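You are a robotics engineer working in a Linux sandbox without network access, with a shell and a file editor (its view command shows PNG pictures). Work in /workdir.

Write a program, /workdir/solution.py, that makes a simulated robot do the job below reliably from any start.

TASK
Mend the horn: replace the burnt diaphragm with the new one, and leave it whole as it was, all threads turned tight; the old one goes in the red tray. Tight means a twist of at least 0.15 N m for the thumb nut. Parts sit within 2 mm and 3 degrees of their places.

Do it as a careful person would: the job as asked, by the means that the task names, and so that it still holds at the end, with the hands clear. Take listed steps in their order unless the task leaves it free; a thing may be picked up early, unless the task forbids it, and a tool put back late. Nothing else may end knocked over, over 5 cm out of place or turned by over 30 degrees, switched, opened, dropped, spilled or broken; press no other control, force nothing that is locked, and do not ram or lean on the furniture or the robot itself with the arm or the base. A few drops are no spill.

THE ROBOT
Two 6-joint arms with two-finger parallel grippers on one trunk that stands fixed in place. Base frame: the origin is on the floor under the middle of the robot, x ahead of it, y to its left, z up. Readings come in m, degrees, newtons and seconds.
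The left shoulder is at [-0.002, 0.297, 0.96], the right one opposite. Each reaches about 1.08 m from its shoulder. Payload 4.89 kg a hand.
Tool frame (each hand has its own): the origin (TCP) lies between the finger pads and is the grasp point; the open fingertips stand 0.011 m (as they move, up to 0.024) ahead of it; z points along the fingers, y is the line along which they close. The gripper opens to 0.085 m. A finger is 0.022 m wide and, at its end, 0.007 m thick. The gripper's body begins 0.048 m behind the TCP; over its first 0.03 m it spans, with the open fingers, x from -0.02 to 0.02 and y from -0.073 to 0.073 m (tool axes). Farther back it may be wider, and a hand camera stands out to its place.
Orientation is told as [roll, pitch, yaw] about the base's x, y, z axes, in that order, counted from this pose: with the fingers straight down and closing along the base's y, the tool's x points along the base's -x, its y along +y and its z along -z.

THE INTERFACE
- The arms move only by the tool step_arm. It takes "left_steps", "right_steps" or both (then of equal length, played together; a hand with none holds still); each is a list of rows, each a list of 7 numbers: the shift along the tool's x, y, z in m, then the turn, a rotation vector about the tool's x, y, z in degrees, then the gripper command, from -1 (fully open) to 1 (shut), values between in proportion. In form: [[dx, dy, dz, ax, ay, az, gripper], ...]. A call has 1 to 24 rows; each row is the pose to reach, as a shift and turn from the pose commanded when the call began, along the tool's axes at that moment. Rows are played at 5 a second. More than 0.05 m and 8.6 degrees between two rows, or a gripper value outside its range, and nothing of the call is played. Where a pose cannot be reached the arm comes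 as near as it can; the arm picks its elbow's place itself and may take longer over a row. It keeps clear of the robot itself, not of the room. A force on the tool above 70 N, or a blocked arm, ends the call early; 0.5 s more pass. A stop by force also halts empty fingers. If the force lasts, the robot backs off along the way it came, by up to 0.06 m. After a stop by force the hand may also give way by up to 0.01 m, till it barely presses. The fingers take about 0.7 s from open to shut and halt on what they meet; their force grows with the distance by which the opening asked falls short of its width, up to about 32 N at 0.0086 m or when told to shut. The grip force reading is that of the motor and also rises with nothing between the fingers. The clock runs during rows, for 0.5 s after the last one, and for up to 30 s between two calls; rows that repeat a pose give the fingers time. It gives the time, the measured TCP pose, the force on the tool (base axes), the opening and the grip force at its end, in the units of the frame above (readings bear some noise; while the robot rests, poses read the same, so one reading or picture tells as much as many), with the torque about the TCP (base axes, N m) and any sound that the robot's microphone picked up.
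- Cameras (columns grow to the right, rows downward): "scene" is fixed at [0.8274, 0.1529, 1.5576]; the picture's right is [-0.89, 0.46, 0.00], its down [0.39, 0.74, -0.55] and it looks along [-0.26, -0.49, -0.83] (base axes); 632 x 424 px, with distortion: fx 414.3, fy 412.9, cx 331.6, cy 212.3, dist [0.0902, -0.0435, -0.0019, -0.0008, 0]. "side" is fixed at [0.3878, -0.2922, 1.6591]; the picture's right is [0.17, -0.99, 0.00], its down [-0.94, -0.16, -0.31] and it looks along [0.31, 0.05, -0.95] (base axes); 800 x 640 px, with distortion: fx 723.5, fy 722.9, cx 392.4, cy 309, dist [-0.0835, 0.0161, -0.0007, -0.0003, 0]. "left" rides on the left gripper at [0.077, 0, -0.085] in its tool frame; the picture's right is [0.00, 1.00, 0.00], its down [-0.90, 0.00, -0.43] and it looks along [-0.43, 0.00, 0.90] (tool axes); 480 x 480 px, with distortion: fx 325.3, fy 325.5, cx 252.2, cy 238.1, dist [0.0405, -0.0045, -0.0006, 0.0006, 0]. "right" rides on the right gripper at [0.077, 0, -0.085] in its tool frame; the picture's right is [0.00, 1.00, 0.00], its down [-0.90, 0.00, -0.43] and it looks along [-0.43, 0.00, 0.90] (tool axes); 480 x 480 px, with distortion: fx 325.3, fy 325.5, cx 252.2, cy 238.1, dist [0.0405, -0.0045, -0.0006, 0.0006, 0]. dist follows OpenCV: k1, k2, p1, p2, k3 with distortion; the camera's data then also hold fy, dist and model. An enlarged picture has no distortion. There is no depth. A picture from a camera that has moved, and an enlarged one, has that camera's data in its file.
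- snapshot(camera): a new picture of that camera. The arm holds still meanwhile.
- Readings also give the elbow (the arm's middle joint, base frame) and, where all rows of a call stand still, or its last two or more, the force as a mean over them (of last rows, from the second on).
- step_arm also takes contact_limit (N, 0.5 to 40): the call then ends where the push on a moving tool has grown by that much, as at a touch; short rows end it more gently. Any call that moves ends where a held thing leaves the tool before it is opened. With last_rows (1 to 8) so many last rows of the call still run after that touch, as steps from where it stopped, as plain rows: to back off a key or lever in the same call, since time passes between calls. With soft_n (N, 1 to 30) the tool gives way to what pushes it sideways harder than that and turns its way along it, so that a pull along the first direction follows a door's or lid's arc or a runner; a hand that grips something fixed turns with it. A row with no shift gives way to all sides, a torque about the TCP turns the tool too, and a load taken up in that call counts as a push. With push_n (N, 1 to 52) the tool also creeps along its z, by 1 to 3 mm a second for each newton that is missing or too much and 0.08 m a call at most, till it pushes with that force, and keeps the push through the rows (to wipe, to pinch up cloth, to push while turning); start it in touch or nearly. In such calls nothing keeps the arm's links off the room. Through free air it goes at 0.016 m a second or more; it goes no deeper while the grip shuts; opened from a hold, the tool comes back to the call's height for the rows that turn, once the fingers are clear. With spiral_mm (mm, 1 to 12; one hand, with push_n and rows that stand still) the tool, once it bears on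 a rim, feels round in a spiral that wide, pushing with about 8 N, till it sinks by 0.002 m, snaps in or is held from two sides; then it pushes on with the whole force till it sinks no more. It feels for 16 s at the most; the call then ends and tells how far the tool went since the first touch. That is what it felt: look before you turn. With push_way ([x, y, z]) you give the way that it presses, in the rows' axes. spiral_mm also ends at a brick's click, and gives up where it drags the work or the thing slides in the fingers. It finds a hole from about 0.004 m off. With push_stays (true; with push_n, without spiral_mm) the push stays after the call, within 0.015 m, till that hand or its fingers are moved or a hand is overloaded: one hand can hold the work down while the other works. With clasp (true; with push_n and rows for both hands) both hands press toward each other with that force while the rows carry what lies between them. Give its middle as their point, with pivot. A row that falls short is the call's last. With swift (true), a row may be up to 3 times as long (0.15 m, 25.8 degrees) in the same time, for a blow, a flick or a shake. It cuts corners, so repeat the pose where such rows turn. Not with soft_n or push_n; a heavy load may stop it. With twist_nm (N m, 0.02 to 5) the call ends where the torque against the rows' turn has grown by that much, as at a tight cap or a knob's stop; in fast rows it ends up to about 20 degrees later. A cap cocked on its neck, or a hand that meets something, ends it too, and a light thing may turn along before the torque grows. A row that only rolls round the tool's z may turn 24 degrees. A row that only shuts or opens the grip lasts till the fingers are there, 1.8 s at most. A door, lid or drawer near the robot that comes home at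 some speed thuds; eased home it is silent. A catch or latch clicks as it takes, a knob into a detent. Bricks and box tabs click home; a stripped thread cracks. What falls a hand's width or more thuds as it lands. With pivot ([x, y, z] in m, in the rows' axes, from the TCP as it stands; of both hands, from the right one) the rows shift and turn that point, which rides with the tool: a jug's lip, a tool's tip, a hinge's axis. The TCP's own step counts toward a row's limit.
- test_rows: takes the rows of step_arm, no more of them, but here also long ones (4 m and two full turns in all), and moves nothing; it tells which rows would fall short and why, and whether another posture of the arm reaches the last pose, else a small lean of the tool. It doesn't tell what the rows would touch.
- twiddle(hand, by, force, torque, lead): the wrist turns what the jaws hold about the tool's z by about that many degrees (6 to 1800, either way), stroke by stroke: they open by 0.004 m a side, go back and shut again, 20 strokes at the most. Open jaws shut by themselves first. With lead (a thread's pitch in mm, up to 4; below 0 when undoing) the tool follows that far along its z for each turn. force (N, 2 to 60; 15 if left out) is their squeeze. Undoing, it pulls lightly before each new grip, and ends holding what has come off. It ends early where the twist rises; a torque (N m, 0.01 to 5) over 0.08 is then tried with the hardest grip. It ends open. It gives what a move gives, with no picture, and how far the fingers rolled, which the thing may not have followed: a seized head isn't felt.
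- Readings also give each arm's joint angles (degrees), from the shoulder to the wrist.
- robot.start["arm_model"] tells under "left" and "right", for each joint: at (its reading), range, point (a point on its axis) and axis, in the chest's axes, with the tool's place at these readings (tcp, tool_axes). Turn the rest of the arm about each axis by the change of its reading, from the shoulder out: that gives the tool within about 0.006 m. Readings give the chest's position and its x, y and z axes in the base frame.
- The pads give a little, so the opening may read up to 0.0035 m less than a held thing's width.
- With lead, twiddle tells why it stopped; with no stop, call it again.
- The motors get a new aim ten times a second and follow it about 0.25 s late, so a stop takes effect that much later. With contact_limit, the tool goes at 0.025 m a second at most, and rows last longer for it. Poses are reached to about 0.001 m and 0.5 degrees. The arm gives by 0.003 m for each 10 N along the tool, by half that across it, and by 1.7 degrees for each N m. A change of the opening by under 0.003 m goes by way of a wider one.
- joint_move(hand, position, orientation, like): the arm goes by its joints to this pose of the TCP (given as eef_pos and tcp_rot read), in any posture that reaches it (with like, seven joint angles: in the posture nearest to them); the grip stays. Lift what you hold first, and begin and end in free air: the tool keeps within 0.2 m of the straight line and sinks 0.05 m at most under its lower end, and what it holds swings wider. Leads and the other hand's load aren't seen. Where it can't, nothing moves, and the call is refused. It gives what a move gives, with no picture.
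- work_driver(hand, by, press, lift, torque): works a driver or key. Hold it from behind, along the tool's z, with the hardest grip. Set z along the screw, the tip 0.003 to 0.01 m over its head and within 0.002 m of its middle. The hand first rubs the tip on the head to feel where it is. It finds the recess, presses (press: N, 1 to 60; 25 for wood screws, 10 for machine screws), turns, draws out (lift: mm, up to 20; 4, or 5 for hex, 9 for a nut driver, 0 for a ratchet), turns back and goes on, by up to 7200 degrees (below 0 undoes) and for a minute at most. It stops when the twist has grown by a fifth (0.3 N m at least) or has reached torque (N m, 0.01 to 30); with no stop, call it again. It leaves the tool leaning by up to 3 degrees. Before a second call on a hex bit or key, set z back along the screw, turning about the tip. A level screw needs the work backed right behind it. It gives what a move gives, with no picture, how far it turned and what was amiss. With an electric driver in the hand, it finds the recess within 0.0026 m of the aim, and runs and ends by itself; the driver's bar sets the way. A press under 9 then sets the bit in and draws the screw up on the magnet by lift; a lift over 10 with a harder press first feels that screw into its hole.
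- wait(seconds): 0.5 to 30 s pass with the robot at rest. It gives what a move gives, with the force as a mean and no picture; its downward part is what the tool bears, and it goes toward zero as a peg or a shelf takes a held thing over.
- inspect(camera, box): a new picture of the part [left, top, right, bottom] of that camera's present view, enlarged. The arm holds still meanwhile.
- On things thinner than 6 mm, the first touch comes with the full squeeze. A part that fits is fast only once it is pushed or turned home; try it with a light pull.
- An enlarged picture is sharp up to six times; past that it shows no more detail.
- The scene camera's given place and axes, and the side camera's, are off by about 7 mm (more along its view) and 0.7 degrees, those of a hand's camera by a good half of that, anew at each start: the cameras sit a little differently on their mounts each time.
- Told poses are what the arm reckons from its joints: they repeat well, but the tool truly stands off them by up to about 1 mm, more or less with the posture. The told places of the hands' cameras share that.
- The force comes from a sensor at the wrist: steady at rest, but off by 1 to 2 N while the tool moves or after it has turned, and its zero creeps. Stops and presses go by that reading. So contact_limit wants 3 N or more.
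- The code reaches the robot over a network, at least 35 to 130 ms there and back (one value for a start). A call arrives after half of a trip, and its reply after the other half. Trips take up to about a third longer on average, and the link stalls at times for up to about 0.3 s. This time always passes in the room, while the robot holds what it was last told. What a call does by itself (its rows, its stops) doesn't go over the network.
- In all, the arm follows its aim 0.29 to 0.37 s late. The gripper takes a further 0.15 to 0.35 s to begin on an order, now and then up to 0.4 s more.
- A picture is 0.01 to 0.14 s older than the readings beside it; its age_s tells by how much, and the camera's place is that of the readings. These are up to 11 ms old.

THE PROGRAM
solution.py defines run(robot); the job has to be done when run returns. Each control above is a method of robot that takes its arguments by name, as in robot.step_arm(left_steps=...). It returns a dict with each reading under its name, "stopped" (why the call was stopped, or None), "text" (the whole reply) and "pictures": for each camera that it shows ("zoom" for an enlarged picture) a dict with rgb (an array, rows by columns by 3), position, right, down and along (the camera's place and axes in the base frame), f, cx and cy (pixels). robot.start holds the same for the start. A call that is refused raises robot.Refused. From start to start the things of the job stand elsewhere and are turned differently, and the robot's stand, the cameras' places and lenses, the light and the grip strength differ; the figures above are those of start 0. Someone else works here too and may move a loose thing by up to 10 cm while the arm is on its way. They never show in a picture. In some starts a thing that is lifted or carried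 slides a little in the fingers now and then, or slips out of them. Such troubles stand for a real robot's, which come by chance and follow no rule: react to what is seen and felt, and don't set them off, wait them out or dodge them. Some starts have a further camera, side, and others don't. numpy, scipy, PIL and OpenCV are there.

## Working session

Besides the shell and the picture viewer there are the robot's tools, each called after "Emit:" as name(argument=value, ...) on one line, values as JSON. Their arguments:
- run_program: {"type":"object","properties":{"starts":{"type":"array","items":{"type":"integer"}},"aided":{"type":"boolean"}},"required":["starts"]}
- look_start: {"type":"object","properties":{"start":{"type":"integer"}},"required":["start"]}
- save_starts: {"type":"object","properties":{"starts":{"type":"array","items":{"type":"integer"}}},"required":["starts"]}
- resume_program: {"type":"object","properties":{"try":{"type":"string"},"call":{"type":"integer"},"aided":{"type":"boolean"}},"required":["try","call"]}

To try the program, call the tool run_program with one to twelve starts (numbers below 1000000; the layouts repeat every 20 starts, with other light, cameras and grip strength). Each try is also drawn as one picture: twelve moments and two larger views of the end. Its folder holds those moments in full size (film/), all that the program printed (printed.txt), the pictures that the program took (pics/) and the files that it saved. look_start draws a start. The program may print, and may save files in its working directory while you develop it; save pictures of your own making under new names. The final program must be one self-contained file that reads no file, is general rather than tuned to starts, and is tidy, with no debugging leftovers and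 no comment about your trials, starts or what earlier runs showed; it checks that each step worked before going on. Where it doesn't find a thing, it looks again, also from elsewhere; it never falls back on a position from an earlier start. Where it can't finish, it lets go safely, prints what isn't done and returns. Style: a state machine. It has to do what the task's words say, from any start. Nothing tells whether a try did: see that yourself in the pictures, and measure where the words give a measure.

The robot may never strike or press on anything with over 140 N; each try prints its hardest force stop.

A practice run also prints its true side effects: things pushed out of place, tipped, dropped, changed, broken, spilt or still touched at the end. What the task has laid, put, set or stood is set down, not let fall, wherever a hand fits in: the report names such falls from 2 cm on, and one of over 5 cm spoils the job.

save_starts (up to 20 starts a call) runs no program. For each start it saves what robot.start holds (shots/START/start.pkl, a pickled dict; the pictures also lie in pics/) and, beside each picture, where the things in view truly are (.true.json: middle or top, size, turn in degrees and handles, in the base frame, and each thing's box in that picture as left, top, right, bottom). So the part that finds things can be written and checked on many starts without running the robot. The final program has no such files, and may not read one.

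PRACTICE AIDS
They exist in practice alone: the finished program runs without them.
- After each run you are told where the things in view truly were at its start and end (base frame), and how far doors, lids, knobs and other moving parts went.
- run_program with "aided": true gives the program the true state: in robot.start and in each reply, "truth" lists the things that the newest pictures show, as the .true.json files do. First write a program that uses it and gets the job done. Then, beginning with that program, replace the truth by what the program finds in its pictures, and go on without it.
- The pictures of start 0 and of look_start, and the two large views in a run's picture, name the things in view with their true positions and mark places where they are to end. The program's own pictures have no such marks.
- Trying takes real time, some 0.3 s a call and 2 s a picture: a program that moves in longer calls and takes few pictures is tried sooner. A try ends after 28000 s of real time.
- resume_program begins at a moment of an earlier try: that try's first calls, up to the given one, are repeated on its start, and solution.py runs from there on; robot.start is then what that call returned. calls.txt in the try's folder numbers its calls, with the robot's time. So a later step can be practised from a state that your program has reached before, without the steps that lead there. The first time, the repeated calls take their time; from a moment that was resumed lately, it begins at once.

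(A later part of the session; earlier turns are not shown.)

```bash
cd /workdir; cat dev/part_head.py dev/part_vision.py
```

```text
"""Mends the horn driver: nuts off, cover off, burnt diaphragm to the tray, new one in, cover on, nuts tight.

One arm does the work, guided by its own hand camera; the other arm is parked.
Poses are in metres and degrees in the base frame; the parts' drawings are in millimetres.
"""
import functools
import itertools
from collections import Counter, namedtuple

import cv2
import numpy as np
from scipy.optimize import least_squares
from scipy.spatial import cKDTree
from scipy.spatial.transform import Rotation

MM = 0.001
UP = np.array([0.0, 0.0, 1.0])
FINGERS_DOWN = np.diag([-1.0, 1.0, -1.0])


class Setback(Exception):
    """A step did not work and has to be taken up again."""


# ---------------------------------------------------------------- geometry

def turn(vector):
    return Rotation.from_rotvec(np.asarray(vector, float), degrees=True).as_matrix()


def turn_z(angle):
    return turn([0.0, 0.0, angle])


def turn_vector(matrix):
    return Rotation.from_matrix(matrix).as_rotvec(degrees=True)


def wrap(angle, period=360.0):
    return (angle + period / 2) % period - period / 2


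def bearing(vector):
    return float(np.degrees(np.arctan2(vector[1], vector[0])))


def heading(angle):
    return turn_z(angle)[:, 0]


def gap(a, b):
    """Level distance between two points."""
    return float(np.hypot(a[0] - b[0], a[1] - b[1]))


def swing_to(axis):
    """The shortest turn that takes the vertical to this axis."""
    normal = np.cross(UP, axis)
    size = np.linalg.norm(normal)
    return normal / size * np.degrees(np.arctan2(size, axis[2])) if size > 1e-9 else np.array([0.0, 180.0 * (axis[2] < 0), 0.0])


def axes_along(axis):
    """Axes with z along this one and y level."""
    return turn(swing_to(axis)) @ turn_z(bearing(axis))


def directions(spacing, widest=180.0):
    """Directions about this many degrees apart, from straight up to the widest tilt."""
    return np.array([np.sin(np.radians(tilt)) * heading(angle) + np.cos(np.radians(tilt)) * UP
                     for tilt in np.arange(0, widest + 1e-6, spacing)
                     for angle in np.linspace(0, 360, max(1, round(360 / spacing * np.sin(np.radians(tilt)))), endpoint=False)])


class Pose:
    """A place p with axes R (columns); a @ b takes b from a's axes to the outer frame."""

    def __init__(self, p, R=np.eye(3)):
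        self.p, self.R = np.array(p, float), np.array(R, float)

    def __matmul__(self, other):
        return Pose(self.p + self.R @ other.p, self.R @ other.R)

    def inverse(self):
        return Pose(-self.R.T @ self.p, self.R.T)

    def apply(self, points):
        return np.asarray(points) @ self.R.T + self.p

    def shifted(self, vector):
        return Pose(self.p + vector, self.R)

    def raised(self, height):
        return self.shifted(height * UP)

    def backed(self, distance):
        return self.shifted(-distance * self.R[:, 2])

    def turned(self, matrix, pivot):
        return Pose(pivot + matrix @ (self.p - pivot), matrix @ self.R)

    def angle_to(self, other):
        return float(np.linalg.norm(turn_vector(other.R @ self.R.T)))

    @property
    def tilt(self):
        return float(np.degrees(np.arccos(np.clip(self.R[2, 2], -1, 1))))

    @property
    def yaw(self):
        return bearing((turn(swing_to(self.R[:, 2])).T @ self.R)[:, 0])


def fingertip(opening):
    """How far the fingertips stand ahead of the TCP at this opening."""
    link = 0.057
    return 0.011 + link * (np.sqrt(1 - (opening / 2 / link - 0.1) ** 2) - 0.766)


# ---------------------------------------------------------------- colours

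def tints(rgb):
    """Red against blue, and red plus blue against green, both independent of brightness."""
    r, g, b = np.moveaxis(np.log(rgb + 6.0), -1, 0)
    return r - b, r + b - 2 * g


def green(rgb):
    warm, pink = tints(rgb)
    return (pink < -0.18) & (np.abs(warm) < 0.35)


def blue(rgb):
    warm, pink = tints(rgb)
    return (warm < -0.24) & (pink > -0.14)


def brass(rgb):
    warm, pink = tints(rgb)
    return (warm > 0.4) & (pink < -0.38) | (warm > 0.15) & (pink < -0.12) & (rgb[..., 1] > 225)


def polished_brass(rgb):
    return brass(rgb) | (rgb[..., 1] > 215)


def brown(rgb):
    warm, pink = tints(rgb)
    return (warm > 0.3) & (pink > -0.45) & (pink < 0.3)


def burnt(rgb):
    warm, pink = tints(rgb)
    return (warm > 0.0) & (pink > -0.08) & (pink < 0.3) & (rgb.max(-1) < 160)


def red(rgb):
    warm, pink = tints(rgb)
    return (warm > 0.4) & (pink > 0.35)


def steel(rgb):
    warm, pink = tints(rgb)
    return (np.abs(warm) < 0.35) & (np.abs(pink) < 0.18) & (rgb.max(-1) > 50)


def dark(rgb):
    return rgb[..., 1] < 95


def anything(rgb):
    return np.ones(rgb.shape[:-1], bool)


def unlike(*tests):
    return lambda rgb: ~np.any([test(rgb) for test in tests], axis=0)


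# ---------------------------------------------------------------- the parts

# A circular edge about the part's z; it shows on the side given, between the colours given.
Rim = namedtuple("Rim", "x z radius inside outside side", defaults=(anything, anything, "all"))
# An upright cylinder that hides what lies behind it.
Solid = namedtuple("Solid", "x foot top radius")
# A ring-shaped patch of one colour at a height, for the rough search.
Patch = namedtuple("Patch", "z inner outer colour")


def hidden(solids, eye, points):
    """Which points lie behind one of the solids, all in the solids' axes."""
    ray = points - eye
    end = 1 - 0.0007 / np.linalg.norm(ray, axis=-1)
    drop = np.where(np.abs(ray[..., 2]) < 1e-9, 1e-9, ray[..., 2])
    behind = np.zeros(end.shape, bool)
    for solid in solids:
        foot, top = ((z * MM - eye[2]) / drop for z in (solid.foot, solid.top))
        enter, leave = np.maximum(np.minimum(foot, top), 0), np.minimum(np.maximum(foot, top), end)
        start, level = eye[:2] - [solid.x * MM, 0], ray[..., :2]
        nearest = np.clip(-(level @ start) / (np.sum(level ** 2, axis=-1) + 1e-12), enter, leave)
        behind |= (enter <= leave) & (np.linalg.norm(start + nearest[..., None] * level, axis=-1) < solid.radius * MM)
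    return behind


def skin(solids):
    """Points a few millimetres apart on the tops and walls of the solids."""
    rings = [(solid.x, z, radius) for solid in solids
             for z, radius in [(solid.top, r) for r in np.arange(solid.radius, 0, -3)]
             + [(z, solid.radius) for z in np.arange(solid.foot, solid.top, 3)]]
    angles = [np.linspace(0, 2 * np.pi, int(2 * radius) + 1, endpoint=False) for _, _, radius in rings]
    return np.concatenate([np.column_stack([x + radius * np.cos(a), radius * np.sin(a), z + 0 * a])
                           for (x, z, radius), a in zip(rings, angles)]) * MM


class Shape:
    """Points along a part's rims, for laying its drawing over a picture."""

    def __init__(self, rims, solids=()):
        self.rims, self.solids = list(rims), list(solids)
        counts = [int(np.clip(2.5 * rim.radius, 20, 90)) for rim in self.rims]
        self.owner = np.repeat(np.arange(len(counts)), counts)
        angle = np.concatenate([np.arange(n) * 2 * np.pi / n for n in counts])
        self.outward = np.column_stack([np.cos(angle), np.sin(angle), 0 * angle])
        x, z, radius = np.array([rim[:3] for rim in self.rims], float)[self.owner].T
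        self.points = (np.column_stack([x, 0 * x, z]) + radius[:, None] * self.outward) * MM
        self.side = np.array([rim.side for rim in self.rims])[self.owner]
        self.along = np.where((self.side == "flank")[:, None], UP, np.cross(UP, self.outward))
        self.length = np.where(self.side == "flank", 1.0, 2 * np.pi * radius / np.array(counts)[self.owner])
        self.middle = (self.points.min(0) + self.points.max(0)) / 2
        self.radius = np.linalg.norm(self.points - self.middle, axis=1).max()
        self.outlines = [np.array([[s.x, 0, z] + s.radius * heading(a) for z in (s.foot, s.top) for a in range(0, 360, 15)]) * MM
                         for s in self.solids]
        self.in_sight = sum({"all": 1.0, "near": 0.5, "far": 0.5, "flank": 0.13}[side] for side in self.side)

    def moved(self, x, z):
        return Shape([r._replace(x=r.x + x, z=r.z + z) for r in self.rims],
                     [Solid(s.x + x, s.foot + z, s.top + z, s.radius) for s in self.solids])

    def __add__(self, other):
        return Shape(self.rims + other.rims, self.solids + other.solids)

    def seen_from(self, eye):
        """Which points show as edges to an eye at this place in the part's axes."""
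        sight = (eye - self.points)[:, :2]
        facing = np.sum(self.outward[:, :2] * sight, axis=1) / (np.linalg.norm(sight, axis=1) + 1e-9)
        wanted = np.select([self.side == "near", self.side == "far", self.side == "flank"],
                           [facing > 0, facing <= 0, np.abs(facing) < 0.2], True)
        return wanted & ~hidden(self.solids, eye, self.points)

    def hull(self, margin):
        """Solids that hide all of the part and a margin (mm) round it."""
        discs = [Solid(rim.x, rim.z, rim.z, rim.radius) for rim in self.rims]
        return [solid._replace(radius=solid.radius + margin) for solid in self.solids + discs]


def all_round(solids, faces=()):
    """The shape of a part made of these solids, with these rims on its faces, to be seen from any side."""
    ends = [Rim(s.x, z, s.radius) for s in solids for z in (s.foot, s.top)]
    flanks = [Rim(s.x, z, s.radius, side="flank") for s in solids for z in np.arange(s.foot + 1, s.top, 2)]
    return Shape(ends + flanks + list(faces), [s._replace(radius=s.radius - 0.3) for s in solids])


BENCH_GUESS = 0.72
PLATE_TOP, RECESS_FLOOR, COVER_TOP, STUD_TOP, NUT_HEIGHT = 63, 58, 67, 81, 32
STUDS = (42, -42)
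THREAD_PITCH, THREAD_LENGTH = 1.0, 6.6

NUT = Shape([Rim(0, 32, 11.05, polished_brass), Rim(0, 32, 3.25, dark, polished_brass), Rim(0, 0, 6.5)],
            [Solid(0, 20, 32, 12), Solid(0, 0, 20, 6.2)])
COVER_BODY = Shape([Rim(0, 3.8, 52, blue, unlike(blue), "far"), Rim(0, 0, 52, blue, unlike(blue), "near"),
                    Rim(0, 20.4, 28, blue, blue, "near")], [Solid(0, 4, 21, 27.7)])
COVER_HOLES = Shape([Rim(x, 3.8, 3.5, anything, blue) for x in STUDS])
DIAPHRAGM = Shape([Rim(0, 14, 23, unlike(green)), Rim(0, 14, 19, anything, unlike(green))], [Solid(0, 0, 14, 23)])
PLATE = Shape([Rim(0, PLATE_TOP, 52, steel)])
STUD = Shape([Rim(0, STUD_TOP, 2.05, steel), Rim(0, 79.6, 3, unlike(blue), anything, "far")]
             + [Rim(0, z, 3, unlike(blue), anything, "flank") for z in (69, 71, 73, 75, 77, 79)])
HORN_CLOSED = COVER_BODY.moved(0, PLATE_TOP)
HORN_WHOLE = HORN_CLOSED + NUT.moved(STUDS[0], COVER_TOP) + NUT.moved(STUDS[1], COVER_TOP)

HORN_SOLIDS = [Solid(0, 0, 6, 78), Solid(0, 0, PLATE_TOP, 52), *(Solid(x, PLATE_TOP, STUD_TOP, 3) for x in STUDS)]
NUT_ALL_ROUND = all_round([Solid(0, 20, 32, 11.8), Solid(0, 0, 20, 6.5)], [Rim(0, z, 3.25) for z in (0, 32)])
COVER_ALL_ROUND = all_round([Solid(0, 0, 3.8, 52), Solid(0, 3.8, 20.4, 28)])
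DIAPHRAGM_ALL_ROUND = all_round([Solid(0, 0, 14, 23)], [Rim(0, 14, 19), Rim(0, 19, 0.5)])
TRAY_SIZE, TRAY_FLOOR = np.array([0.12, 0.1, 0.025]), 0.004

HORN_PATCHES = [Patch(6, 60, 76, brown), Patch(0, 86, 98, green), Patch(65, 0, 50, unlike(green, brown))]
NUT_PATCHES = [Patch(32, 0, 2.2, dark), Patch(32, 4.5, 10, polished_brass), Patch(32, 20, 26, unlike(brass))]
NEW_PATCHES = [Patch(14, 0, 22, steel), Patch(14, 17, 23, steel), Patch(7, 32, 42, green)]
TRAY_PATCHES = [Patch(15, 0, 56, red), Patch(15, 84, 96, unlike(red))]


def blot(colour, inner, outer):
    """Patches for a thing of this colour that lies any way up, between these radii in size."""
    return [Patch(10, 0, inner, colour), Patch(10, outer, outer + 8, unlike(colour))]


# ---------------------------------------------------------------- pictures

class View:
    """A picture with its camera; mount corrects the camera's told place (mm) and axes (degrees)."""

    def __init__(self, picture, mount=np.zeros(6), tool=None, opening=0.0):
        self.rgb = cv2.GaussianBlur(picture["rgb"].astype(np.float32), (0, 0), 0.8)
        axes = np.column_stack([picture[key] for key in ("right", "down", "along")])
        self.told = Pose(picture["position"], Rotation.from_matrix(axes).as_matrix())
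        self.focal = np.array([picture["f"], picture.get("fy", picture["f"])])
        self.centre = np.array([picture["cx"], picture["cy"]])
        self.dist = np.array(picture.get("dist", np.zeros(5)), float)
        self.tool, self.opening = tool, opening
        self.blockers, self.lookalikes = [], []
        self.set_mount(mount)

    def set_mount(self, mount):
        self.camera = self.told @ Pose(mount[:3] * MM, turn(mount[3:]))

    def project(self, points):
        q = (np.asarray(points) - self.camera.p) @ self.camera.R
        depth = np.maximum(q[..., 2], 0.01)
        x, y = np.clip(q[..., 0] / depth, -1.5, 1.5), np.clip(q[..., 1] / depth, -1.5, 1.5)
        k1, k2, p1, p2, k3 = self.dist
        r2 = x * x + y * y
        k = 1 + r2 * (k1 + r2 * (k2 + r2 * k3))
        bent = [x * k + 2 * p1 * x * y + p2 * (r2 + 2 * x * x), y * k + p1 * (r2 + 2 * y * y) + 2 * p2 * x * y]
        return np.stack(bent, -1) * self.focal + self.centre

    def scale(self, points):
        """Pixels to the millimetre at these points."""
        return self.focal[0] * MM / ((points - self.camera.p) @ self.camera.R[:, 2])

    def sample(self, pixels):
        pixels = pixels.astype(np.float32)
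        return cv2.remap(self.rgb, pixels[..., 0], pixels[..., 1], cv2.INTER_LINEAR, borderMode=cv2.BORDER_REPLICATE)

    def behind(self, things, points):
        """Which points lie behind one of these things, each a pose with its solids."""
        masks = [hidden(solids, pose.inverse().apply(self.camera.p), pose.inverse().apply(points)) for pose, solids in things]
        return np.any([np.zeros(points.shape[:-1], bool), *masks], axis=0)

    def shows(self, points):
        """Which points lie in the picture, not behind the gripper, a known part, or on a sight line to a lookalike."""
        pixels = self.project(points)
        seen = np.all((pixels > 3) & (pixels < np.array(self.rgb.shape[1::-1]) - 4), axis=-1)
        if self.tool is not None:
            tip, half = fingertip(self.opening), self.opening / 2
            for z in np.r_[tip + 0.001, np.arange(0.015, -0.07, -0.007)]:
                x, y, between = self.crossing(points, self.tool, z)
                inner = half - 0.001 if z > -0.045 else -1.0
                outer = half + 0.012 if z > 0.01 else 0.076
                seen &= ~(between & (np.abs(x) < (0.013 if z > -0.01 else 0.023)) & (np.abs(y) > inner) & (np.abs(y) < outer))
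        return seen & ~self.behind(self.blockers, points) & ~self.behind(self.lookalikes, 2 * points - self.camera.p)

    def crossing(self, points, frame, z):
        """Where the sight lines to these points cross the level z of a frame, and whether in front of them."""
        inverse = frame.inverse()
        eye, points = inverse.apply(self.camera.p), inverse.apply(points)
        drop = points[..., 2] - eye[2]
        share = (z - eye[2]) / np.where(np.abs(drop) < 1e-6, 1e-6, drop)
        x, y = (eye[i] + share * (points[..., i] - eye[i]) for i in range(2))
        return x, y, (share > 0) & (share < 0.995)


def level_grid(centre, reach, step):
    """Points on a level square about a centre."""
    ticks = np.arange(-reach, reach + step / 2, step)
    x, y = np.meshgrid(ticks, ticks, indexing="ij")
    return np.stack([x, y, 0 * x], -1) + centre


def rough_search(view, patches, centre, reach, least=0.25):
    """Places within reach of centre, on its level, where the picture shows these patches; best first."""
    largest = max(patch.outer for patch in patches) * MM
    step = max(largest / 40, reach / 250)
    grid = level_grid(centre, reach + largest, step)
    score = np.ones(grid.shape[:2], np.float32)
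    for patch in patches:
        points = grid + patch.z * MM * UP
        seen = view.shows(points)
        radius = np.linalg.norm(level_grid(np.zeros(3), np.ceil(patch.outer * MM / step) * step, step), axis=-1) / MM
        kernel = ((radius >= patch.inner) & (radius <= patch.outer)).astype(np.float32)
        kernel /= max(kernel.sum(), 1)
        hit = seen & patch.colour(view.sample(view.project(points)))
        hits, shown = (cv2.filter2D(m.astype(np.float32), -1, kernel, borderType=cv2.BORDER_CONSTANT) for m in (hit, seen))
        score *= np.maximum(hits, 0) / np.maximum(shown, 0.7)
    score = cv2.GaussianBlur(score, (0, 0), 1.0)
    score[np.linalg.norm(grid - centre, axis=-1) > reach] = 0
    found = []
    while score.max() > least and len(found) < 4:
        point = grid[np.unravel_index(score.argmax(), score.shape)]
        found.append((point, float(score.max())))
        score[np.linalg.norm(grid - point, axis=-1) < largest] = 0
    return found


def best_hints(views, patches, centre, reach, least=0.25):
    """What the rough search finds in any of these views; best first, each place once."""
    hints = sorted((hint for view in views for hint in rough_search(view, patches, centre, reach, least)), key=lambda hint: -hint[1])
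    return [hint for i, hint in enumerate(hints) if all(gap(hint[0], other[0]) > 0.04 for other in hints[:i])]


def tray_outline(view, point):
    """Middle and bearing of the long side of the red tray about this point, or None."""
    grid = level_grid(point, 0.11, MM)
    rim = grid + TRAY_SIZE[2] * UP
    mask = (red(view.sample(view.project(rim))) & view.shows(rim)).astype(np.uint8)
    _, labels, stats, _ = cv2.connectedComponentsWithStats(cv2.morphologyEx(mask, cv2.MORPH_OPEN, np.ones((3, 3))))
    if len(stats) < 2:
        return None
    largest = 1 + stats[1:, cv2.CC_STAT_AREA].argmax()
    corners = cv2.boxPoints(cv2.minAreaRect((grid[labels == largest][:, :2] / MM).astype(np.float32)))
    short, long = sorted([corners[1] - corners[0], corners[2] - corners[1]], key=np.linalg.norm)
    if np.abs(np.linalg.norm([long, short], axis=1) * MM - TRAY_SIZE[:2]).max() > 0.02:
        return None
    return Pose([*corners.mean(0) * MM, point[2]], turn_z(bearing(long)))


def visible_points(view, shape, pose):
    return np.flatnonzero(shape.seen_from(pose.inverse().apply(view.camera.p)) & view.shows(pose.apply(shape.points)))


def rim_pixels(view, shape, which, places, axes):
    """Pixels of the rim points and the outward normals there, for one or many poses."""
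    def project(local):
        return view.project(local @ np.swapaxes(axes, -1, -2) + places[..., None, :])

    points, outward = shape.points[which], shape.outward[which]
    pixels = project(points)
    along = project(points + 1e-4 * shape.along[which]) - pixels
    normal = np.stack([along[..., 1], -along[..., 0]], -1) / (np.linalg.norm(along, axis=-1, keepdims=True) + 1e-12)
    sign = np.sign(np.sum(normal * (project(points + 1e-4 * outward) - pixels), axis=-1, keepdims=True))
    return pixels, normal * sign


def edge_evidence(view, shape, which, pixels, normal, span):
    """Contrast across the rims at these pixels (last axis: rim points), and whether the colours are right."""
    inner, outer = view.sample(pixels - span * normal), view.sample(pixels + span * normal)
    contrast = np.linalg.norm(inner - outer, axis=-1)
    inner, outer = view.sample(pixels - (span + 1.5) * normal), view.sample(pixels + (span + 1.5) * normal)
    right = np.zeros(contrast.shape, bool)
    for index, rim in enumerate(shape.rims):
        own = shape.owner[which] == index
        right[:, own] = rim.inside(inner[:, own]) & rim.outside(outer[:, own])
    return contrast, right


def nudged(pose, steps, frame):
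    """Places and axes of a pose after steps (shift in mm, turn in degrees) along a frame's axes."""
    steps = np.asarray(steps, float)
    return pose.p + steps[..., :3] @ frame.T * MM, turn(steps[..., 3:] @ frame.T) @ pose.R


def scan(view, shape, pose, ranges, frame=np.eye(3)):
    """The pose on a grid about this one whose rims lie best on edges; ranges: {coordinate: (reach, step)}."""
    which = visible_points(view, shape, pose)
    if len(which) < 10:
        return pose
    ticks = [np.arange(-ranges[i][0], ranges[i][0] + 1e-6, ranges[i][1]) if i in ranges else [0.0] for i in range(6)]
    steps = np.array(list(itertools.product(*ticks)))
    weight = np.bincount(shape.owner)[shape.owner[which]] ** -0.5
    span = max(1.2, 0.4 * float(view.scale(pose.p)))
    scores = []
    for batch in np.array_split(steps, 1 + len(steps) // 1000):
        pixels, normal = rim_pixels(view, shape, which, *nudged(pose, batch, frame))
        contrast, right = edge_evidence(view, shape, which, pixels, normal, span)
        scores.append((right * contrast / (contrast + 25)) @ weight)
    return Pose(*nudged(pose, steps[np.concatenate(scores).argmax()], frame))


def find_edges(view, shape, pose, width):
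    """For each visible rim point the edge within width (mm) of it: point, pixel, normal, scale, found."""
    which = visible_points(view, shape, pose)
    if not len(which):
        return which, np.zeros((0, 2)), np.zeros((0, 2)), np.zeros(0), np.zeros(0, bool)
    pixels, normal = rim_pixels(view, shape, which, pose.p, pose.R)
    scale = view.scale(pose.apply(shape.points[which]))
    ticks = np.linspace(-1, 1, 25)
    reach = width * scale + 1.0
    contrast, right = edge_evidence(view, shape, which, pixels + (ticks[:, None] * reach)[..., None] * normal, normal, 1.2)
    peak = right[1:-1] & (contrast[1:-1] >= contrast[:-2]) & (contrast[1:-1] >= contrast[2:])
    merit = peak * contrast[1:-1] * np.exp(-ticks[1:-1, None] ** 2)
    best, column = merit.argmax(0) + 1, np.arange(len(which))
    before, top, after = (contrast[best + k, column] for k in (-1, 0, 1))
    shift = ticks[best] + np.clip((after - before) / (2 * (2 * top - before - after) + 1e-6), -1, 1) * (ticks[1] - ticks[0])
    return which, pixels + (shift * reach)[:, None] * normal, normal, scale, merit.max(0) > 5


def fit(views, shape, pose, spread, frame=np.eye(3), mount=None):
    """Lays a shape over the edges in the views; spread tells how far each coordinate may be off.

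    Gives the pose and the share of visible rim points that lie on an edge. A mount is refined in place.
    """
    spread = np.maximum(np.r_[spread, [] if mount is None else [3, 3, 3, 0.5, 0.5, 0.5]], 1e-4)
    first_mount = None if mount is None else mount.copy()

    def settle(x):
        if mount is not None:
            mount[:] = first_mount + x[6:]
            for view in views:
                view.set_mount(mount)
        return Pose(*nudged(pose, x[:6], frame))

    def misses(x):
        points = settle(x).apply(shape.points)
        return np.concatenate([(np.sum((view.project(points[which]) - pixels) * normal, axis=1) / scale)[found]
                               for view, (which, pixels, normal, scale, found) in zip(views, edges)])

    x = np.zeros(len(spread))
    for width in (1.2, 0.8, 0.5, 0.4):
        edges = [find_edges(view, shape, settle(x), width) for view in views]
        for _ in range(3):
            miss = misses(x)
            slope = np.column_stack([(misses(x + 0.01 * unit) - miss) / 0.01 for unit in np.eye(len(x))])
            weight = 1 / (1 + (miss / (0.3 * width)) ** 2) / 0.25 ** 2
            x -= np.linalg.solve(slope.T * weight @ slope + np.diag(spread ** -2), slope.T * weight @ miss + x / spread ** 2)
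    visible = sum(len(edge[0]) for edge in edges)
    share = np.sum(np.abs(misses(x)) < 0.3) / max(visible, 0.35 * shape.in_sight * len(views))
    return settle(x), float(share)


class Imprint:
    """What a view shows on the level through a point: which way its edges run, and where it has a colour."""

    def __init__(self, view, colour, centre, reach, step):
        self.view, self.level, self.step = view, Pose(centre), step
        self.slant = (centre - view.camera.p)[:2] / (view.camera.p[2] - centre[2])
        self.half = int(np.ceil(reach / step))
        points = level_grid(centre, self.half * step, step / 2)
        rgb = view.sample(view.project(points))
        slope_x, slope_y = np.gradient(np.sqrt(rgb + 6.0), axis=(0, 1))
        edge = np.sum((slope_x + 1j * slope_y) ** 2, axis=-1)
        edge /= np.abs(edge) + 0.15
        layers = np.dstack([edge.real, edge.imag, 2.0 * colour(rgb) - 1]) * view.shows(points)[..., None]
        self.layers = np.ascontiguousarray(cv2.GaussianBlur(layers.astype(np.float32), (0, 0), 1.5)[::2, ::2])

    def cells(self, points):
        return np.stack(self.view.crossing(points, self.level, 0.0)[:2], -1) / self.step

    def match(self, shape, pose, half):
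        """How well the shape matches at each level shift from this pose; half is its reach in cells."""
        which = shape.seen_from(pose.inverse().apply(self.view.camera.p))
        cells = self.cells(pose.apply(shape.points[which]))
        run = (self.cells(pose.apply(shape.points[which] + MM * shape.along[which])) - cells) @ [1, 1j]
        edge = -run ** 2 / (np.abs(run) + 1e-9) * shape.length[which] / (2 * np.pi * shape.radius / self.step)
        kernel = np.zeros((2 * half + 1, 2 * half + 1, 3), np.float32)
        np.add.at(kernel, tuple(np.clip(np.rint(cells).astype(int) + half, 0, 2 * half).T), np.column_stack([edge.real, edge.imag, 0 * edge.real]))
        cover = np.zeros((4 * (2 * half + 1),) * 2, np.float32)
        for outline in shape.outlines:
            corners = np.rint(4 * (self.cells(pose.apply(outline))[:, ::-1] + half) + 1.5).astype(np.int32)
            cv2.fillConvexPoly(cover, cv2.convexHull(corners), 1.0)
        kernel[..., 2] = cv2.resize(cover, kernel.shape[:2], interpolation=cv2.INTER_AREA) / (2 * (shape.radius / self.step) ** 2)
        return cv2.matchTemplate(self.layers, kernel, cv2.TM_CCORR)


def best_pose(views, shape, colour, centre, reach, rise, step, axes):
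    """The best match of a shape with its middle within reach and rise of the centre, along one of these axes."""
    half, span = int(1.2 * shape.radius / step) + 1, int(reach / step)
    heights = np.arange(-rise, rise + step, 2 * step)
    imprints = [Imprint(view, colour, centre, reach + rise + (half + 2) * step, step) for view in views]
    corners = [[np.rint(np.clip(imprint.slant, -1, 1) * height / step).astype(int) + imprint.half - half - span for imprint in imprints]
               for height in heights]
    best, best_score = None, -np.inf
    for axis in axes:
        pose = Pose(centre, axes_along(axis)) @ Pose(-shape.middle)
        maps = [imprint.match(shape, pose, half) for imprint in imprints]
        for height, starts in zip(heights, corners):
            total = sum(m[i:i + 2 * span + 1, j:j + 2 * span + 1] for m, (i, j) in zip(maps, starts))
            _, score, _, (j, i) = cv2.minMaxLoc(total)
            if score > best_score:
                best, best_score = pose.shifted([(i - span) * step, (j - span) * step, height]), score
    return best, best_score / len(views)


def any_pose(views, shape, colour, centre, reach, rise):
    """The pose of a part that may lie any way up, from views of it from several sides, and how well it matches."""
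    step = shape.radius / 16
    pose, _ = best_pose(views, shape, colour, centre, reach, rise, step, directions(15))
    found = []
    for side in (1, -1):
        axes = directions(4, 16) @ (side * pose.R).T
        rough, _ = best_pose(views, shape, colour, pose.apply(shape.middle), 2.5 * step, 5 * step, step / 2, axes)
        axes = directions(2, 4) @ rough.R.T
        found.append(best_pose(views, shape, colour, rough.apply(shape.middle), step, 1.5 * step, 0.0005, axes))
    return max(found, key=lambda result: result[1])


def nut_tops(view, horn):
    """Where the view shows tops of nuts at the height that they have on the closed horn near this point."""
    return [point + NUT_HEIGHT * MM * UP for point, _ in rough_search(view, NUT_PATCHES, horn + COVER_TOP * MM * UP, 0.075)]


def nut_pair(view, horn):
    """The two nuts' tops on the closed horn near this point, or None."""
    pairs = itertools.combinations(nut_tops(view, horn), 2)
    return next((np.array([a, b]) for a, b in pairs if abs(gap(a, b) - 0.084) < 0.014), None)


def calibrate(views, horn):
    """The hand camera's mount and the whole horn's pose from views of it all round, and the quality of the fit."""
    tops = np.array([[x, 0, COVER_TOP + NUT_HEIGHT] for x in STUDS]) * MM
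    sightings = []
    for view in views:
        found = nut_tops(view, horn.p)
        for top in tops:
            point = next((point for point in found if gap(point, horn.apply(top)) < 0.022), None)
            if point is not None:
                sightings.append((view, top, view.project(point), view.scale(point)))
    if len(sightings) < 7:
        return np.zeros(6), horn, 0.0

    def settle(x):
        for view in views:
            view.set_mount(x[:6])
        return Pose(horn.p + x[6:9] * MM, turn_z(x[9]) @ horn.R)

    def misses(x):
        pose = settle(x)
        return np.concatenate([(view.project(pose.apply(top)) - pixel) / scale for view, top, pixel, scale in sightings]
                              + [0.4 * x[:6] / [4, 4, 8, 0.5, 0.5, 0.5]])

    x = least_squares(misses, np.zeros(10), loss="soft_l1").x
    mount = x[:6].copy()
    pose, share = fit(views, HORN_WHOLE, settle(x), [5, 5, 5, 0, 0, 3], mount=mount)
    return mount, pose, share
```

```bash
cd /workdir; cat dev/part_arm.py dev/part_bench.py dev/part_dev.py
```

```text
# ---------------------------------------------------------------- one arm

def hand_balls(opening):
    """Balls (x, y, z, radius) that fill the fingers, the gripper and its camera, in the tool's axes."""
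    tip, half = fingertip(opening) / MM, opening / 2 / MM
    finger = [(x, half + y, tip - 0.5, 0.5) for x in (-10.5, 10.5) for y in (0.5, 6.5)]
    finger += [(x, half + 3.5, tip - back, 3.6) for x in (-7.4, 0, 7.4) for back in range(4, 38, 6)]
    finger += [(x, half + y, tip - back, radius) for x in (-5, 5) for y, back, radius in ((8, 40, 10), (14, 55, 15))]
    body = [(0, y, -68, 25) for y in range(-52, 53, 26)] + [(0, 0, z, 48) for z in (-115, -150, -185)]
    fittings = [(-45, 0, -125, 26), (55, 0, -108, 20), (82, 0, -96, 30)]
    return np.array([(x, side * y, z, radius) for x, y, z, radius in finger for side in (1, -1)] + body + fittings) * MM


class Arm:
    """Moves one arm, keeps track of its commanded pose, and takes its hand camera's pictures."""

    FULL_OPENING = 0.085
    MAX_ROWS = 24
    ROLL_RANGE = 158.0
    LINKS, SIDE_STEP, WRIST, HAND, JOINT_RADIUS = 0.805, 0.127, 0.1, 0.242, 0.075

    def __init__(self, robot, side):
        self.robot, self.side = robot, side
        self.reply = robot.start
        self.base = np.array(robot.start["chest position"]) + robot.start["arm_model"][side]["point"][0]
        self.outboard = 1 if side == "left" else -1
        self.aim = self.pose
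        self.asked_opening = self.opening
        self.mount = np.zeros(6)
        self.lens = robot.start["pictures"][side]
        self.camera_in_hand = self.pose.inverse() @ View(self.lens).told

    def reading(self, name):
        return self.reply[f"{self.side}_{name}"]

    @property
    def pose(self):
        return Pose(self.reading("eef_pos"), Rotation.from_euler("xyz", self.reading("tcp_rot"), degrees=True).as_matrix() @ FINGERS_DOWN)

    @property
    def opening(self):
        return self.reading("grip_width")

    def distance(self, point):
        return gap(point, self.base)

    def easy_yaw(self, point):
        """The hand's yaw over this point with the wrist in the middle of its range."""
        return bearing(point - self.base) + self.outboard * np.degrees(np.arcsin(min(1.0, self.SIDE_STEP / self.distance(point))))

    def wrist(self, pose):
        """The middles of the wrist's three joints, from the hand back to the forearm."""
        last = pose.p - self.HAND * pose.R[:, 2]
        left = heading(self.easy_yaw(last) + 90)
        ahead = np.cross(pose.R[:, 2], left)
        middle = last - self.WRIST * ahead / np.linalg.norm(ahead)
        return np.array([last, middle, middle + self.outboard * self.SIDE_STEP * left])

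    def reaches(self, pose):
        return np.linalg.norm(self.wrist(pose)[2] - self.base) < self.LINKS

    def can_take(self, pose):
        """Whether the arm is neither stretched nor folded in this pose, and its wrist has roll to spare."""
        last, middle, first = self.wrist(pose)
        x, y, _ = (middle - last) @ pose.R
        return 0.3 < np.linalg.norm(first - self.base) < self.LINKS and max(abs(bearing([x, y])), abs(self.roll_at(pose))) < self.ROLL_RANGE

    def balls(self, pose, opening):
        """Middles and radii of balls that fill the hand and the wrist in this pose."""
        hand = hand_balls(round(opening, 4))
        return np.vstack([pose.apply(hand[:, :3]), self.wrist(pose)]), np.r_[hand[:, 3], [self.JOINT_RADIUS] * 3]

    def upright_at(self, point, offset):
        """The pose with the fingers straight down that has the point at this offset in the tool's axes, as near as the reach allows."""
        axes = turn_z(self.easy_yaw(point)) @ FINGERS_DOWN
        return self.within_reach(Pose(point - axes @ offset, axes))

    def pose_at(self, point, yaw, offset=(0, 0, 0), lean=0.0):
        """The pose that has the point at this offset in the tool's axes, leaning outward no more than the reach asks."""
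        across = heading(self.easy_yaw(point) - 90)
        for more in range(0, 47, 2):
            axes = turn(across * (lean + more)) @ turn_z(yaw) @ FINGERS_DOWN
            pose = Pose(point - axes @ offset, axes)
            if self.reaches(pose):
                return pose
        raise Setback("a place is out of reach")

    def within_reach(self, pose):
        """This pose, drawn in toward the shoulder as far as needed."""
        inward = -heading(bearing(pose.p - self.base))
        return next((p for p in (pose.shifted(k * 0.005 * inward) for k in range(100)) if self.reaches(p)), pose)

    def send(self, poses, openings=None, **limits):
        """Plays up to 24 poses; tells whether the call was stopped."""
        openings = openings or [self.asked_opening] * len(poses)
        back = self.aim.inverse()
        rows = [[*(back @ pose).p, *turn_vector((back @ pose).R), np.clip(1 - 2 * opening / self.FULL_OPENING, -1, 1)]
                for pose, opening in zip(poses, openings)]
        self.reply = self.robot.step_arm(**{f"{self.side}_steps": np.round(rows, 6).tolist()}, **limits)
        self.asked_opening = openings[-1]
        stop = self.reply["stopped"]
        if "out of reach" in self.reply["text"]:
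            note(self.reply["text"].split("\n")[-1])  # DEV
            self.aim = self.pose
            raise Setback("the arm fell short of a pose")
        if stop and "asked" not in stop:
            self.aim = self.pose
            raise Setback(stop)
        self.aim = self.nearest_on([self.aim, *poses]) if stop else poses[-1]
        if "push_n" in limits:
            self.aim = Pose(self.pose.p, self.aim.R)
        return bool(stop)

    def nearest_on(self, path):
        """The pose along a path that is nearest to the measured one."""
        measured = self.pose
        poses = [Pose(a.p + share * (b.p - a.p), turn(share * turn_vector(b.R @ a.R.T)) @ a.R)
                 for a, b in zip(path, path[1:]) for share in np.linspace(0, 1, 11)]
        return min(poses, key=lambda q: np.sum(((q.p - measured.p) / MM) ** 2) + measured.angle_to(q) ** 2)

    def play(self, poses, **limits):
        return any(self.send(poses[i:i + self.MAX_ROWS], **limits) for i in range(0, len(poses), self.MAX_ROWS))

    def line(self, first, goal, step):
        """Poses along the straight line to the goal, the wrist rolling the way that its range allows."""
        def split(pose):
            upright = Pose(pose.p, pose.R @ FINGERS_DOWN)
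            easy = self.easy_yaw(pose.p)
            return np.r_[pose.p, swing_to(upright.R[:, 2]), easy + wrap(upright.yaw - easy)]

        start, change = split(first), split(goal) - split(first)
        count = max(np.linalg.norm(change[:3]) / step, (np.linalg.norm(change[3:6]) + abs(change[6])) / 8.0, 1)
        stations = start + np.linspace(0, 1, int(np.ceil(count)) + 1)[1:, None] * change
        return [Pose(s[:3], turn(s[3:6]) @ turn_z(s[6]) @ FINGERS_DOWN) for s in stations]

    def move(self, goal, opening=None, step=0.035):
        """A move through free air; what is measured at its end corrects the tracked aim."""
        if opening is not None:
            self.asked_opening = opening
        far = np.linalg.norm(goal.p - self.aim.p) > 0.003
        self.play(self.line(self.aim, goal, step) + [goal])
        if far:
            measured = self.pose
            self.aim = Pose((self.aim.p + measured.p) / 2, turn(turn_vector(measured.R @ self.aim.R.T) / 2) @ self.aim.R)

    def feel(self, goal, step=0.001, force=4.0):
        """Moves toward the goal; tells whether it touched something on the way."""
        return self.play(self.line(self.aim, goal, step), contact_limit=force)

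    def at_level(self, pose, level):
        """This pose, raised to the level if it is below it."""
        return self.within_reach(pose.raised(level - pose.p[2])) if pose.p[2] < level - 0.003 else pose

    def is_near(self, goal):
        return gap(goal.p, self.aim.p) < 0.012 and self.aim.angle_to(goal) < 10

    def travel(self, goal, level, opening=None):
        """Up to the level, across, and down to the goal."""
        if not self.is_near(goal):
            if self.at_level(self.aim, level) is not self.aim:
                self.move(self.at_level(self.aim, level))
            if self.at_level(goal, level) is not goal:
                self.move(self.at_level(goal, level), opening)
        self.move(goal, opening)

    def grip(self, opening):
        self.send([self.aim] * 3, [opening] * 3)

    def revolution(self, angle, rise, pivot=None):
        """Poses that turn the hand about an upright axis, anticlockwise from above, rising as they go."""
        upright = self.aim.R[2, 2] < -np.cos(np.radians(1.0))
        axis = -self.aim.R[:, 2] if upright else UP
        pivot = self.aim.p if pivot is None else pivot
        shares = np.linspace(0, 1, int(np.ceil(abs(angle) / (23.0 if upright else 8.0))) + 1)[1:]
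        return [self.aim.turned(turn(axis * angle * share), pivot).raised(rise * share) for share in shares]

    def twist_at(self, roll, rise=0.0):
        """Rolls the wrist to this angle; gives the reading of the torque about the vertical there."""
        self.play(self.revolution(roll - self.roll, rise) or [self.aim])
        return self.reading("ft_torque")[2]

    def roll_at(self, pose):
        """The hand's yaw counted from the middle of the wrist's range."""
        return wrap(Pose(pose.p, pose.R @ FINGERS_DOWN).yaw - self.easy_yaw(pose.p))

    @property
    def roll(self):
        return self.roll_at(self.aim)

    def view(self, picture):
        return View(picture, self.mount, self.pose, self.opening)

    def snapshot(self):
        return self.view(self.robot.snapshot(camera=self.side)["pictures"][self.side])

    def close_up(self, points, margin):
        """An enlarged picture of these points and a margin (mm) round them."""
        view = View(self.lens)
        view.told = self.pose @ self.camera_in_hand
        view.set_mount(self.mount)
        pixels, size = view.project(points), view.rgb.shape[0]
        half = np.ptp(pixels, axis=0).max() / 2 + margin * view.scale(points).max()
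        half = float(np.clip(half, size / 12, size / 2))
        middle = np.clip((pixels.min(0) + pixels.max(0)) / 2, half, size - half)
        box = [int(v) for v in (*(middle - half), *(middle + half))]
        return self.view(self.robot.inspect(camera=self.side, box=box)["pictures"]["zoom"])


# ---------------------------------------------------------------- things on the bench

# A kind of part. drawing: its rims from above; body: from any side; width, waist, depth (mm): the fingers close on
# that width at that height of it and reach so far past; room (mm): the bare bench that it wants round it;
# rock (degrees): how far it may lean when it is let go.
Kind = namedtuple("Kind", "drawing body width waist depth room rock")
NUT_KIND = Kind(NUT, NUT_ALL_ROUND, 23.4, 26, 6.5, 55, 4)
COVER_KIND = Kind(COVER_BODY + COVER_HOLES, COVER_ALL_ROUND, 56, 12, 5, 82, 10)
DIAPHRAGM_KIND = Kind(DIAPHRAGM, DIAPHRAGM_ALL_ROUND, 46, 10, 3.2, 70, 25)

# A pose of the hand with the width between its fingers, and how awkward it is.
Grip = namedtuple("Grip", "cost hand width")

SPREAD = 0.014
MOST_LEAN = 62.0
REGRIP_COST = 100.0


class Part:
    """A loose part, and where it was last seen; lost means that this is no more than a guess."""

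    def __init__(self, name, kind, colour, sizes):
        self.name, self.kind, self.colour = name, kind, colour
        self.drawing, self.body, self.patches = kind.drawing, kind.body, blot(colour, *sizes)
        self.skin = skin(kind.body.solids)
        self.width, self.room = kind.width * MM, kind.room * MM
        self.pose, self.lost, self.in_hand = None, False, None
        self.failed_grips = []

    def hand_for(self, pose, axes, aside=0.0, depth=None, waist=None, width=None):
        """The hand's pose with these axes that has the part's waist on the pads, aside of their middle line (mm)."""
        waist, depth = self.kind.waist if waist is None else waist, self.kind.depth if depth is None else depth
        on_pads = np.array([aside * MM, 0, fingertip(width or self.width) - depth * MM])
        return Pose(pose.apply(waist * MM * UP) - axes @ on_pads, axes)

    def grips(self, pose):
        """Ways to grip the part where it lies: across its axis at any pitch of the hand, or by its two ends."""
        flat = self.kind is COVER_KIND
        spins = [spin + half for spin in (-30, -15, 0, 15, 30) for half in (0, 180)] if flat else range(0, 360, 15)
        pitches = np.arange(-15, 16, 7.5) if flat else np.arange(-150, 151, 7.5)
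        length = 2 * self.body.middle[2]
        holds = [([0, pitch, 0], 0 if pitch == 0 else 1 + (abs(pitch) > MOST_LEAN) + (abs(pitch) > 140), None, self.width) for pitch in pitches]
        holds += [] if flat else [([roll, 0, 0], 2.3, length / 2 / MM, length) for roll in (90, -90)]
        for vector, regrips, waist, width in holds:
            turned = FINGERS_DOWN @ turn(vector)
            for axes in ((pose.R if flat else axes_along(pose.R[:, 2])) @ turn_z(spin) @ turned for spin in spins):
                lean, slope = np.degrees([np.arccos(np.clip(-axes[2, 2], -1, 1)), np.arcsin(min(1.0, abs(axes[2, 1])))])
                if lean < MOST_LEAN and slope < 40:
                    for aside, depth in itertools.product([0] if flat else [0, 7, -7], [self.kind.depth, 2]):
                        hand = self.hand_for(pose, axes, aside, depth, waist, width)
                        tried = sum(hand.angle_to(other) < 25 and gap(hand.p, other.p) < 0.02 for other in self.failed_grips)
                        cost = REGRIP_COST * regrips + 0.6 * max(lean, 0.9 * abs(vector[1]) * (regrips == 1)) + slope
                        yield Grip(cost + 2 * abs(aside) + 25 * (depth == 2) + 70 * tried, hand, width)

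    def placings(self, spot, yaws, width):
        """Ways to lay the held part on a spot: standing if its grip allows, else on its side, else on its head."""
        axis = self.in_hand.R[:, 2]
        fingertips = hand_balls(round(width, 4))[:8, :3]
        for lean in wrap(np.degrees(np.arctan2(axis[0], -axis[2])) + np.arange(0, 360, 7.5)):
            hand = Pose(np.zeros(3), FINGERS_DOWN @ turn([0, lean, 0]))
            held = hand @ self.in_hand
            rock = abs(wrap(held.tilt, 90))
            if abs(lean) < MOST_LEAN and rock < self.kind.rock:
                lowest = min(held.apply(self.body.points)[:, 2].min(), hand.apply(fingertips)[:, 2].min() - 0.0025)
                hand = hand.shifted([*-held.apply(self.body.middle)[:2], -lowest])
                cost = 1.5 * REGRIP_COST * round(held.tilt / 90) + 5 * rock + 0.6 * abs(lean)
                yield from (Grip(cost, Pose(spot, turn_z(yaw)) @ hand, width) for yaw in yaws)


class BenchMap:
    """Where the bench was bare when last seen, and where it has never been."""

    STEP = 0.004
    TALLEST = 0.27

    def __init__(self, centre):
        self.points = level_grid(centre, 0.6, self.STEP)
        self.seen, self.bare, self.ever_bare = (np.zeros(self.points.shape[:2], bool) for _ in range(3))

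    def update(self, view):
        seen = view.shows(self.points)
        bare = green(view.sample(view.project(self.points))) | ~seen
        bare = cv2.morphologyEx(bare.astype(np.uint8), cv2.MORPH_CLOSE, np.ones((3, 3))) > 0
        self.bare[seen] = bare[seen]
        self.seen |= seen
        self.ever_bare |= self.bare

    def distances(self, point):
        return np.linalg.norm((self.points - point)[..., :2], axis=-1)

    def at(self, layer, point):
        return layer.flat[self.distances(point).argmin()]

    def occupy(self, point, radius):
        self.bare[self.distances(point) < radius] = False

    def depth_in(self, mask):
        return cv2.distanceTransform(mask.astype(np.uint8), cv2.DIST_L2, 5) * self.STEP

    def large_parts(self, mask, area):
        mask = cv2.morphologyEx(mask.astype(np.uint8), cv2.MORPH_OPEN, np.ones((3, 3)))
        _, labels, stats, _ = cv2.connectedComponentsWithStats(mask)
        return (stats[labels, cv2.CC_STAT_AREA] * self.STEP ** 2 > area) & (mask > 0)

    def top(self):
        """The bench's top, as far as it has been seen."""
        cells = cv2.findNonZero(self.large_parts(self.ever_bare, 0.01).astype(np.uint8))
        top = np.zeros(self.bare.shape, np.uint8)
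        return top > 0 if cells is None else cv2.fillConvexPoly(top, cv2.convexHull(cells), 1) > 0

    def foreign(self, known):
        """Large things on the bench, other than those at the known places; they may be tall."""
        unexplained = np.all([self.distances(point) > 0.105 for point in known], axis=0)
        return self.large_parts(self.top() & self.seen & ~self.ever_bare & unexplained, 0.004)

    def towers(self, mask):
        """Points that fill the space over these cells."""
        feet = self.points[::3, ::3][cv2.dilate(mask.astype(np.uint8), np.ones((3, 3)))[::3, ::3] > 0]
        return np.concatenate([feet + height * UP for height in np.arange(0.01, self.TALLEST + 0.01, 0.02)])


def tray_walls():
    ticks = np.linspace(-0.5, 0.5, 41)
    ring = [(a, b) for t in ticks for side in (-0.5, 0.5) for a, b in ((t, side), (side, t))]
    return np.array([(a, b, share) for a, b in ring for share in np.linspace(0.2, 1, 6)]) * TRAY_SIZE


class Obstacles:
    """The bench's level and points on the things that stand on it."""

    def __init__(self, points, level):
        self.tree, self.level = cKDTree(points), level

    def clearance(self, middles, radii):
        distances = np.minimum(self.tree.query(middles, distance_upper_bound=0.12)[0], middles[:, 2] - self.level)
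        return float((distances - radii).min())




import pickle, base64, zlib, io
_D = {"n": 0, "calls": 0}
RESUME = None
_print = print
def log(*a, **k):
    with open("log.txt", "a") as f: _print(*a, file=f)
def print(*a, **k):
    log(*a); _print(" ".join(map(str, a))[:110], flush=True)
def _fmt(a):
    if isinstance(a, Pose):
        R = a.R if a.R[2, 2] > 0 else a.R @ FINGERS_DOWN
        s = swing_to(R[:, 2])
        return "(%.1f %.1f %.1f|%.1f %.1f y%.1f)" % (*(a.p / MM), s[0], s[1], Pose(a.p, R).yaw)
    return "%.2f" % a if isinstance(a, float) else str(a)
def note(*a, view=None, draw=()):
    tag = ""
    if view is not None:
        _D["n"] += 1; tag = "#%d" % _D["n"]
        im = view.rgb[..., ::-1].astype(np.uint8).copy()
        for shape, pose in draw:
            w = visible_points(view, shape, pose)
            for u in view.project(pose.apply(shape.points[w])): cv2.circle(im, (int(round(u[0])), int(round(u[1]))), 1, (0, 0, 255), -1)
        cv2.imwrite("ov_%03d.jpg" % _D["n"], im)
        with open("view_%03d.pkl" % _D["n"], "wb") as f:
            pickle.dump(dict(jpg=cv2.imencode(".png", view.rgb.round().astype(np.uint8))[1], cam=(view.camera.p, view.camera.R), focal=view.focal, centre=view.centre, dist=view.dist,
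                             tool=view.tool and (view.tool.p, view.tool.R), opening=view.opening, what=" ".join(map(_fmt, a)), poses=[(p.p, p.R) for _, p in draw]), f)
    log(*map(_fmt, a), tag)
def _enc(v):
    if isinstance(v, Pose): return ("P", v.p.tolist(), v.R.tolist())
    if isinstance(v, np.ndarray): return ("A", v.tolist())
    return ("V", v)
def _dec(t): return Pose(t[1], t[2]) if t[0] == "P" else np.array(t[1]) if t[0] == "A" else t[1]
def _pack(view):
    things = lambda l: [(p.p, p.R, [tuple(s) for s in solids]) for p, solids in l]
    return dict(jpg=cv2.imencode(".png", view.rgb.round().astype(np.uint8))[1], cam=(view.camera.p, view.camera.R), focal=view.focal, centre=view.centre, dist=view.dist,
                tool=view.tool and (view.tool.p, view.tool.R), opening=view.opening, blockers=things(view.blockers), lookalikes=things(view.lookalikes))
def dev_views(job, part, views, centre, reach, pose, match):
    _D["n"] += 1
    ims = []
    for view in views:
        im = view.rgb[..., ::-1].astype(np.uint8).copy()
        for u in view.project(pose.apply(part.body.points[visible_points(view, part.body, pose)])): cv2.circle(im, (int(round(u[0])), int(round(u[1]))), 1, (0, 0, 255), -1)
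        ims.append(cv2.resize(im, (480, 480)))
    cv2.imwrite("loc_%03d.jpg" % _D["n"], np.hstack(ims))
    with open("loc_%03d.pkl" % _D["n"], "wb") as f:
        pickle.dump(dict(views=[_pack(v) for v in views], part=part.name, centre=centre, reach=reach, pose=(pose.p, pose.R), match=match, bench=job.bench, horn=(job.horn.p, job.horn.R)), f)
    log("   LOCATE", part.name, "at", (centre / MM).round(), reach, "-> middle", (pose.apply(part.body.middle) / MM).round(1), "tilt %.0f dir %.0f match %.2f" % (pose.tilt, bearing(pose.R[:, 2]), match), "#%d" % _D["n"])
def dev_mark(job, index, state):
    t = job.arm.reply["t"] if job.arm else 0
    log("== %d %s t=%s calls=%d" % (index, state.goal, t, _D["calls"]), flush=True)
    _D["job"], _D["index"] = job, index
    if job.map is None: return
    d = dict(index=index, side=job.arm.side, job={k: _enc(getattr(job, k)) for k in ("bench", "horn", "tray", "grip_width")}, centre=job.map.points.mean((0, 1)).tolist(),
             layers={k: np.packbits(getattr(job.map, k)).tobytes() for k in ("bare", "seen", "ever_bare")},
             parts=[{k: _enc(getattr(p, k)) for k in ("pose", "in_hand", "lost")} for p in job.parts], mounted=[p in job.mounted for p in job.parts], held=[p is job.held for p in job.parts],
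             arms=[{k: _enc(getattr(a, k)) for k in ("aim", "asked_opening", "mount", "base", "camera_in_hand")} for a in job.arms],
             lens=[{k: _enc(v) for k, v in a.lens.items() if k != "rgb"} for a in job.arms], cams=list(job.robot.start["pictures"]), calls=_D["calls"])
    with open("state_%04d.txt" % _D["calls"], "w") as f: f.write(base64.b64encode(zlib.compress(pickle.dumps(d))).decode())
    cv2.imwrite("map_%02d.png" % index, np.dstack([job.map.bare, job.map.ever_bare, job.foreign()]).astype(np.uint8) * 255)
def dev_setback(job):
    if job.arm:
        note("   REPLY", job.arm.reply["stopped"], job.arm.pose, job.arm.opening, "calls", _D["calls"])
class _Counting:
    def __init__(s, robot): s._r = robot; s.start = robot.start; s.Refused = robot.Refused
    def __getattr__(s, name):
        def call(**kw):
            r = getattr(s._r, name)(**kw); _D["calls"] += 1
            for l in r["text"].split("\n"):
                if "sound" in l or "heard" in l or "microphone" in l: log("   SOUND", _D["calls"], l)
            return r
        return call
def dev_load(job, d):
    for k, v in d["job"].items(): setattr(job, k, _dec(v))
    job.map = BenchMap(np.array(d["centre"])); n = job.map.bare.size
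    for k, v in d["layers"].items(): setattr(job.map, k, np.unpackbits(np.frombuffer(v, np.uint8))[:n].reshape(job.map.bare.shape) > 0)
    for p, e in zip(job.parts, d["parts"]):
        for k, v in e.items(): setattr(p, k, _dec(v))
    job.mounted = {p for p, m in zip(job.parts, d["mounted"]) if m}; job.held = next((p for p, h in zip(job.parts, d["held"]) if h), None)
    for a, e in zip(job.arms, d["arms"]):
        for k, v in e.items(): setattr(a, k, _dec(v))
    job.arm = next(a for a in job.arms if a.side == d["side"]); _D["calls"] = d["calls"]
def dev_resume(robot, job, states):
    index = 0
    if RESUME is not None:
        dev_load(job, _D["state"]); index = _D["state"]["index"]
    if "experiment" in globals():
        return experiment(job, states, index)
    return job, states, index
_run = run
def run(robot):
    r = _Counting(robot)
    if RESUME is not None:
        d = _D["state"] = pickle.loads(zlib.decompress(base64.b64decode(RESUME)))
        r.start = dict(robot.start)
        if "right_eef_pos" not in r.start: r.start.update(robot.wait(seconds=0.5)); d["calls"] += 1
        r.start["arm_model"] = {s: {"point": [[0.06, 0.42 * k, 0]]} for s, k in (("left", 1), ("right", -1))}
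        r.start["pictures"] = {c: None for c in d["cams"]}
        for s, l in zip(("left", "right"), d["lens"]): r.start["pictures"][s] = dict({k: _dec(v) for k, v in l.items()}, rgb=np.zeros((480, 480, 3), np.uint8))
    _run(r)
```

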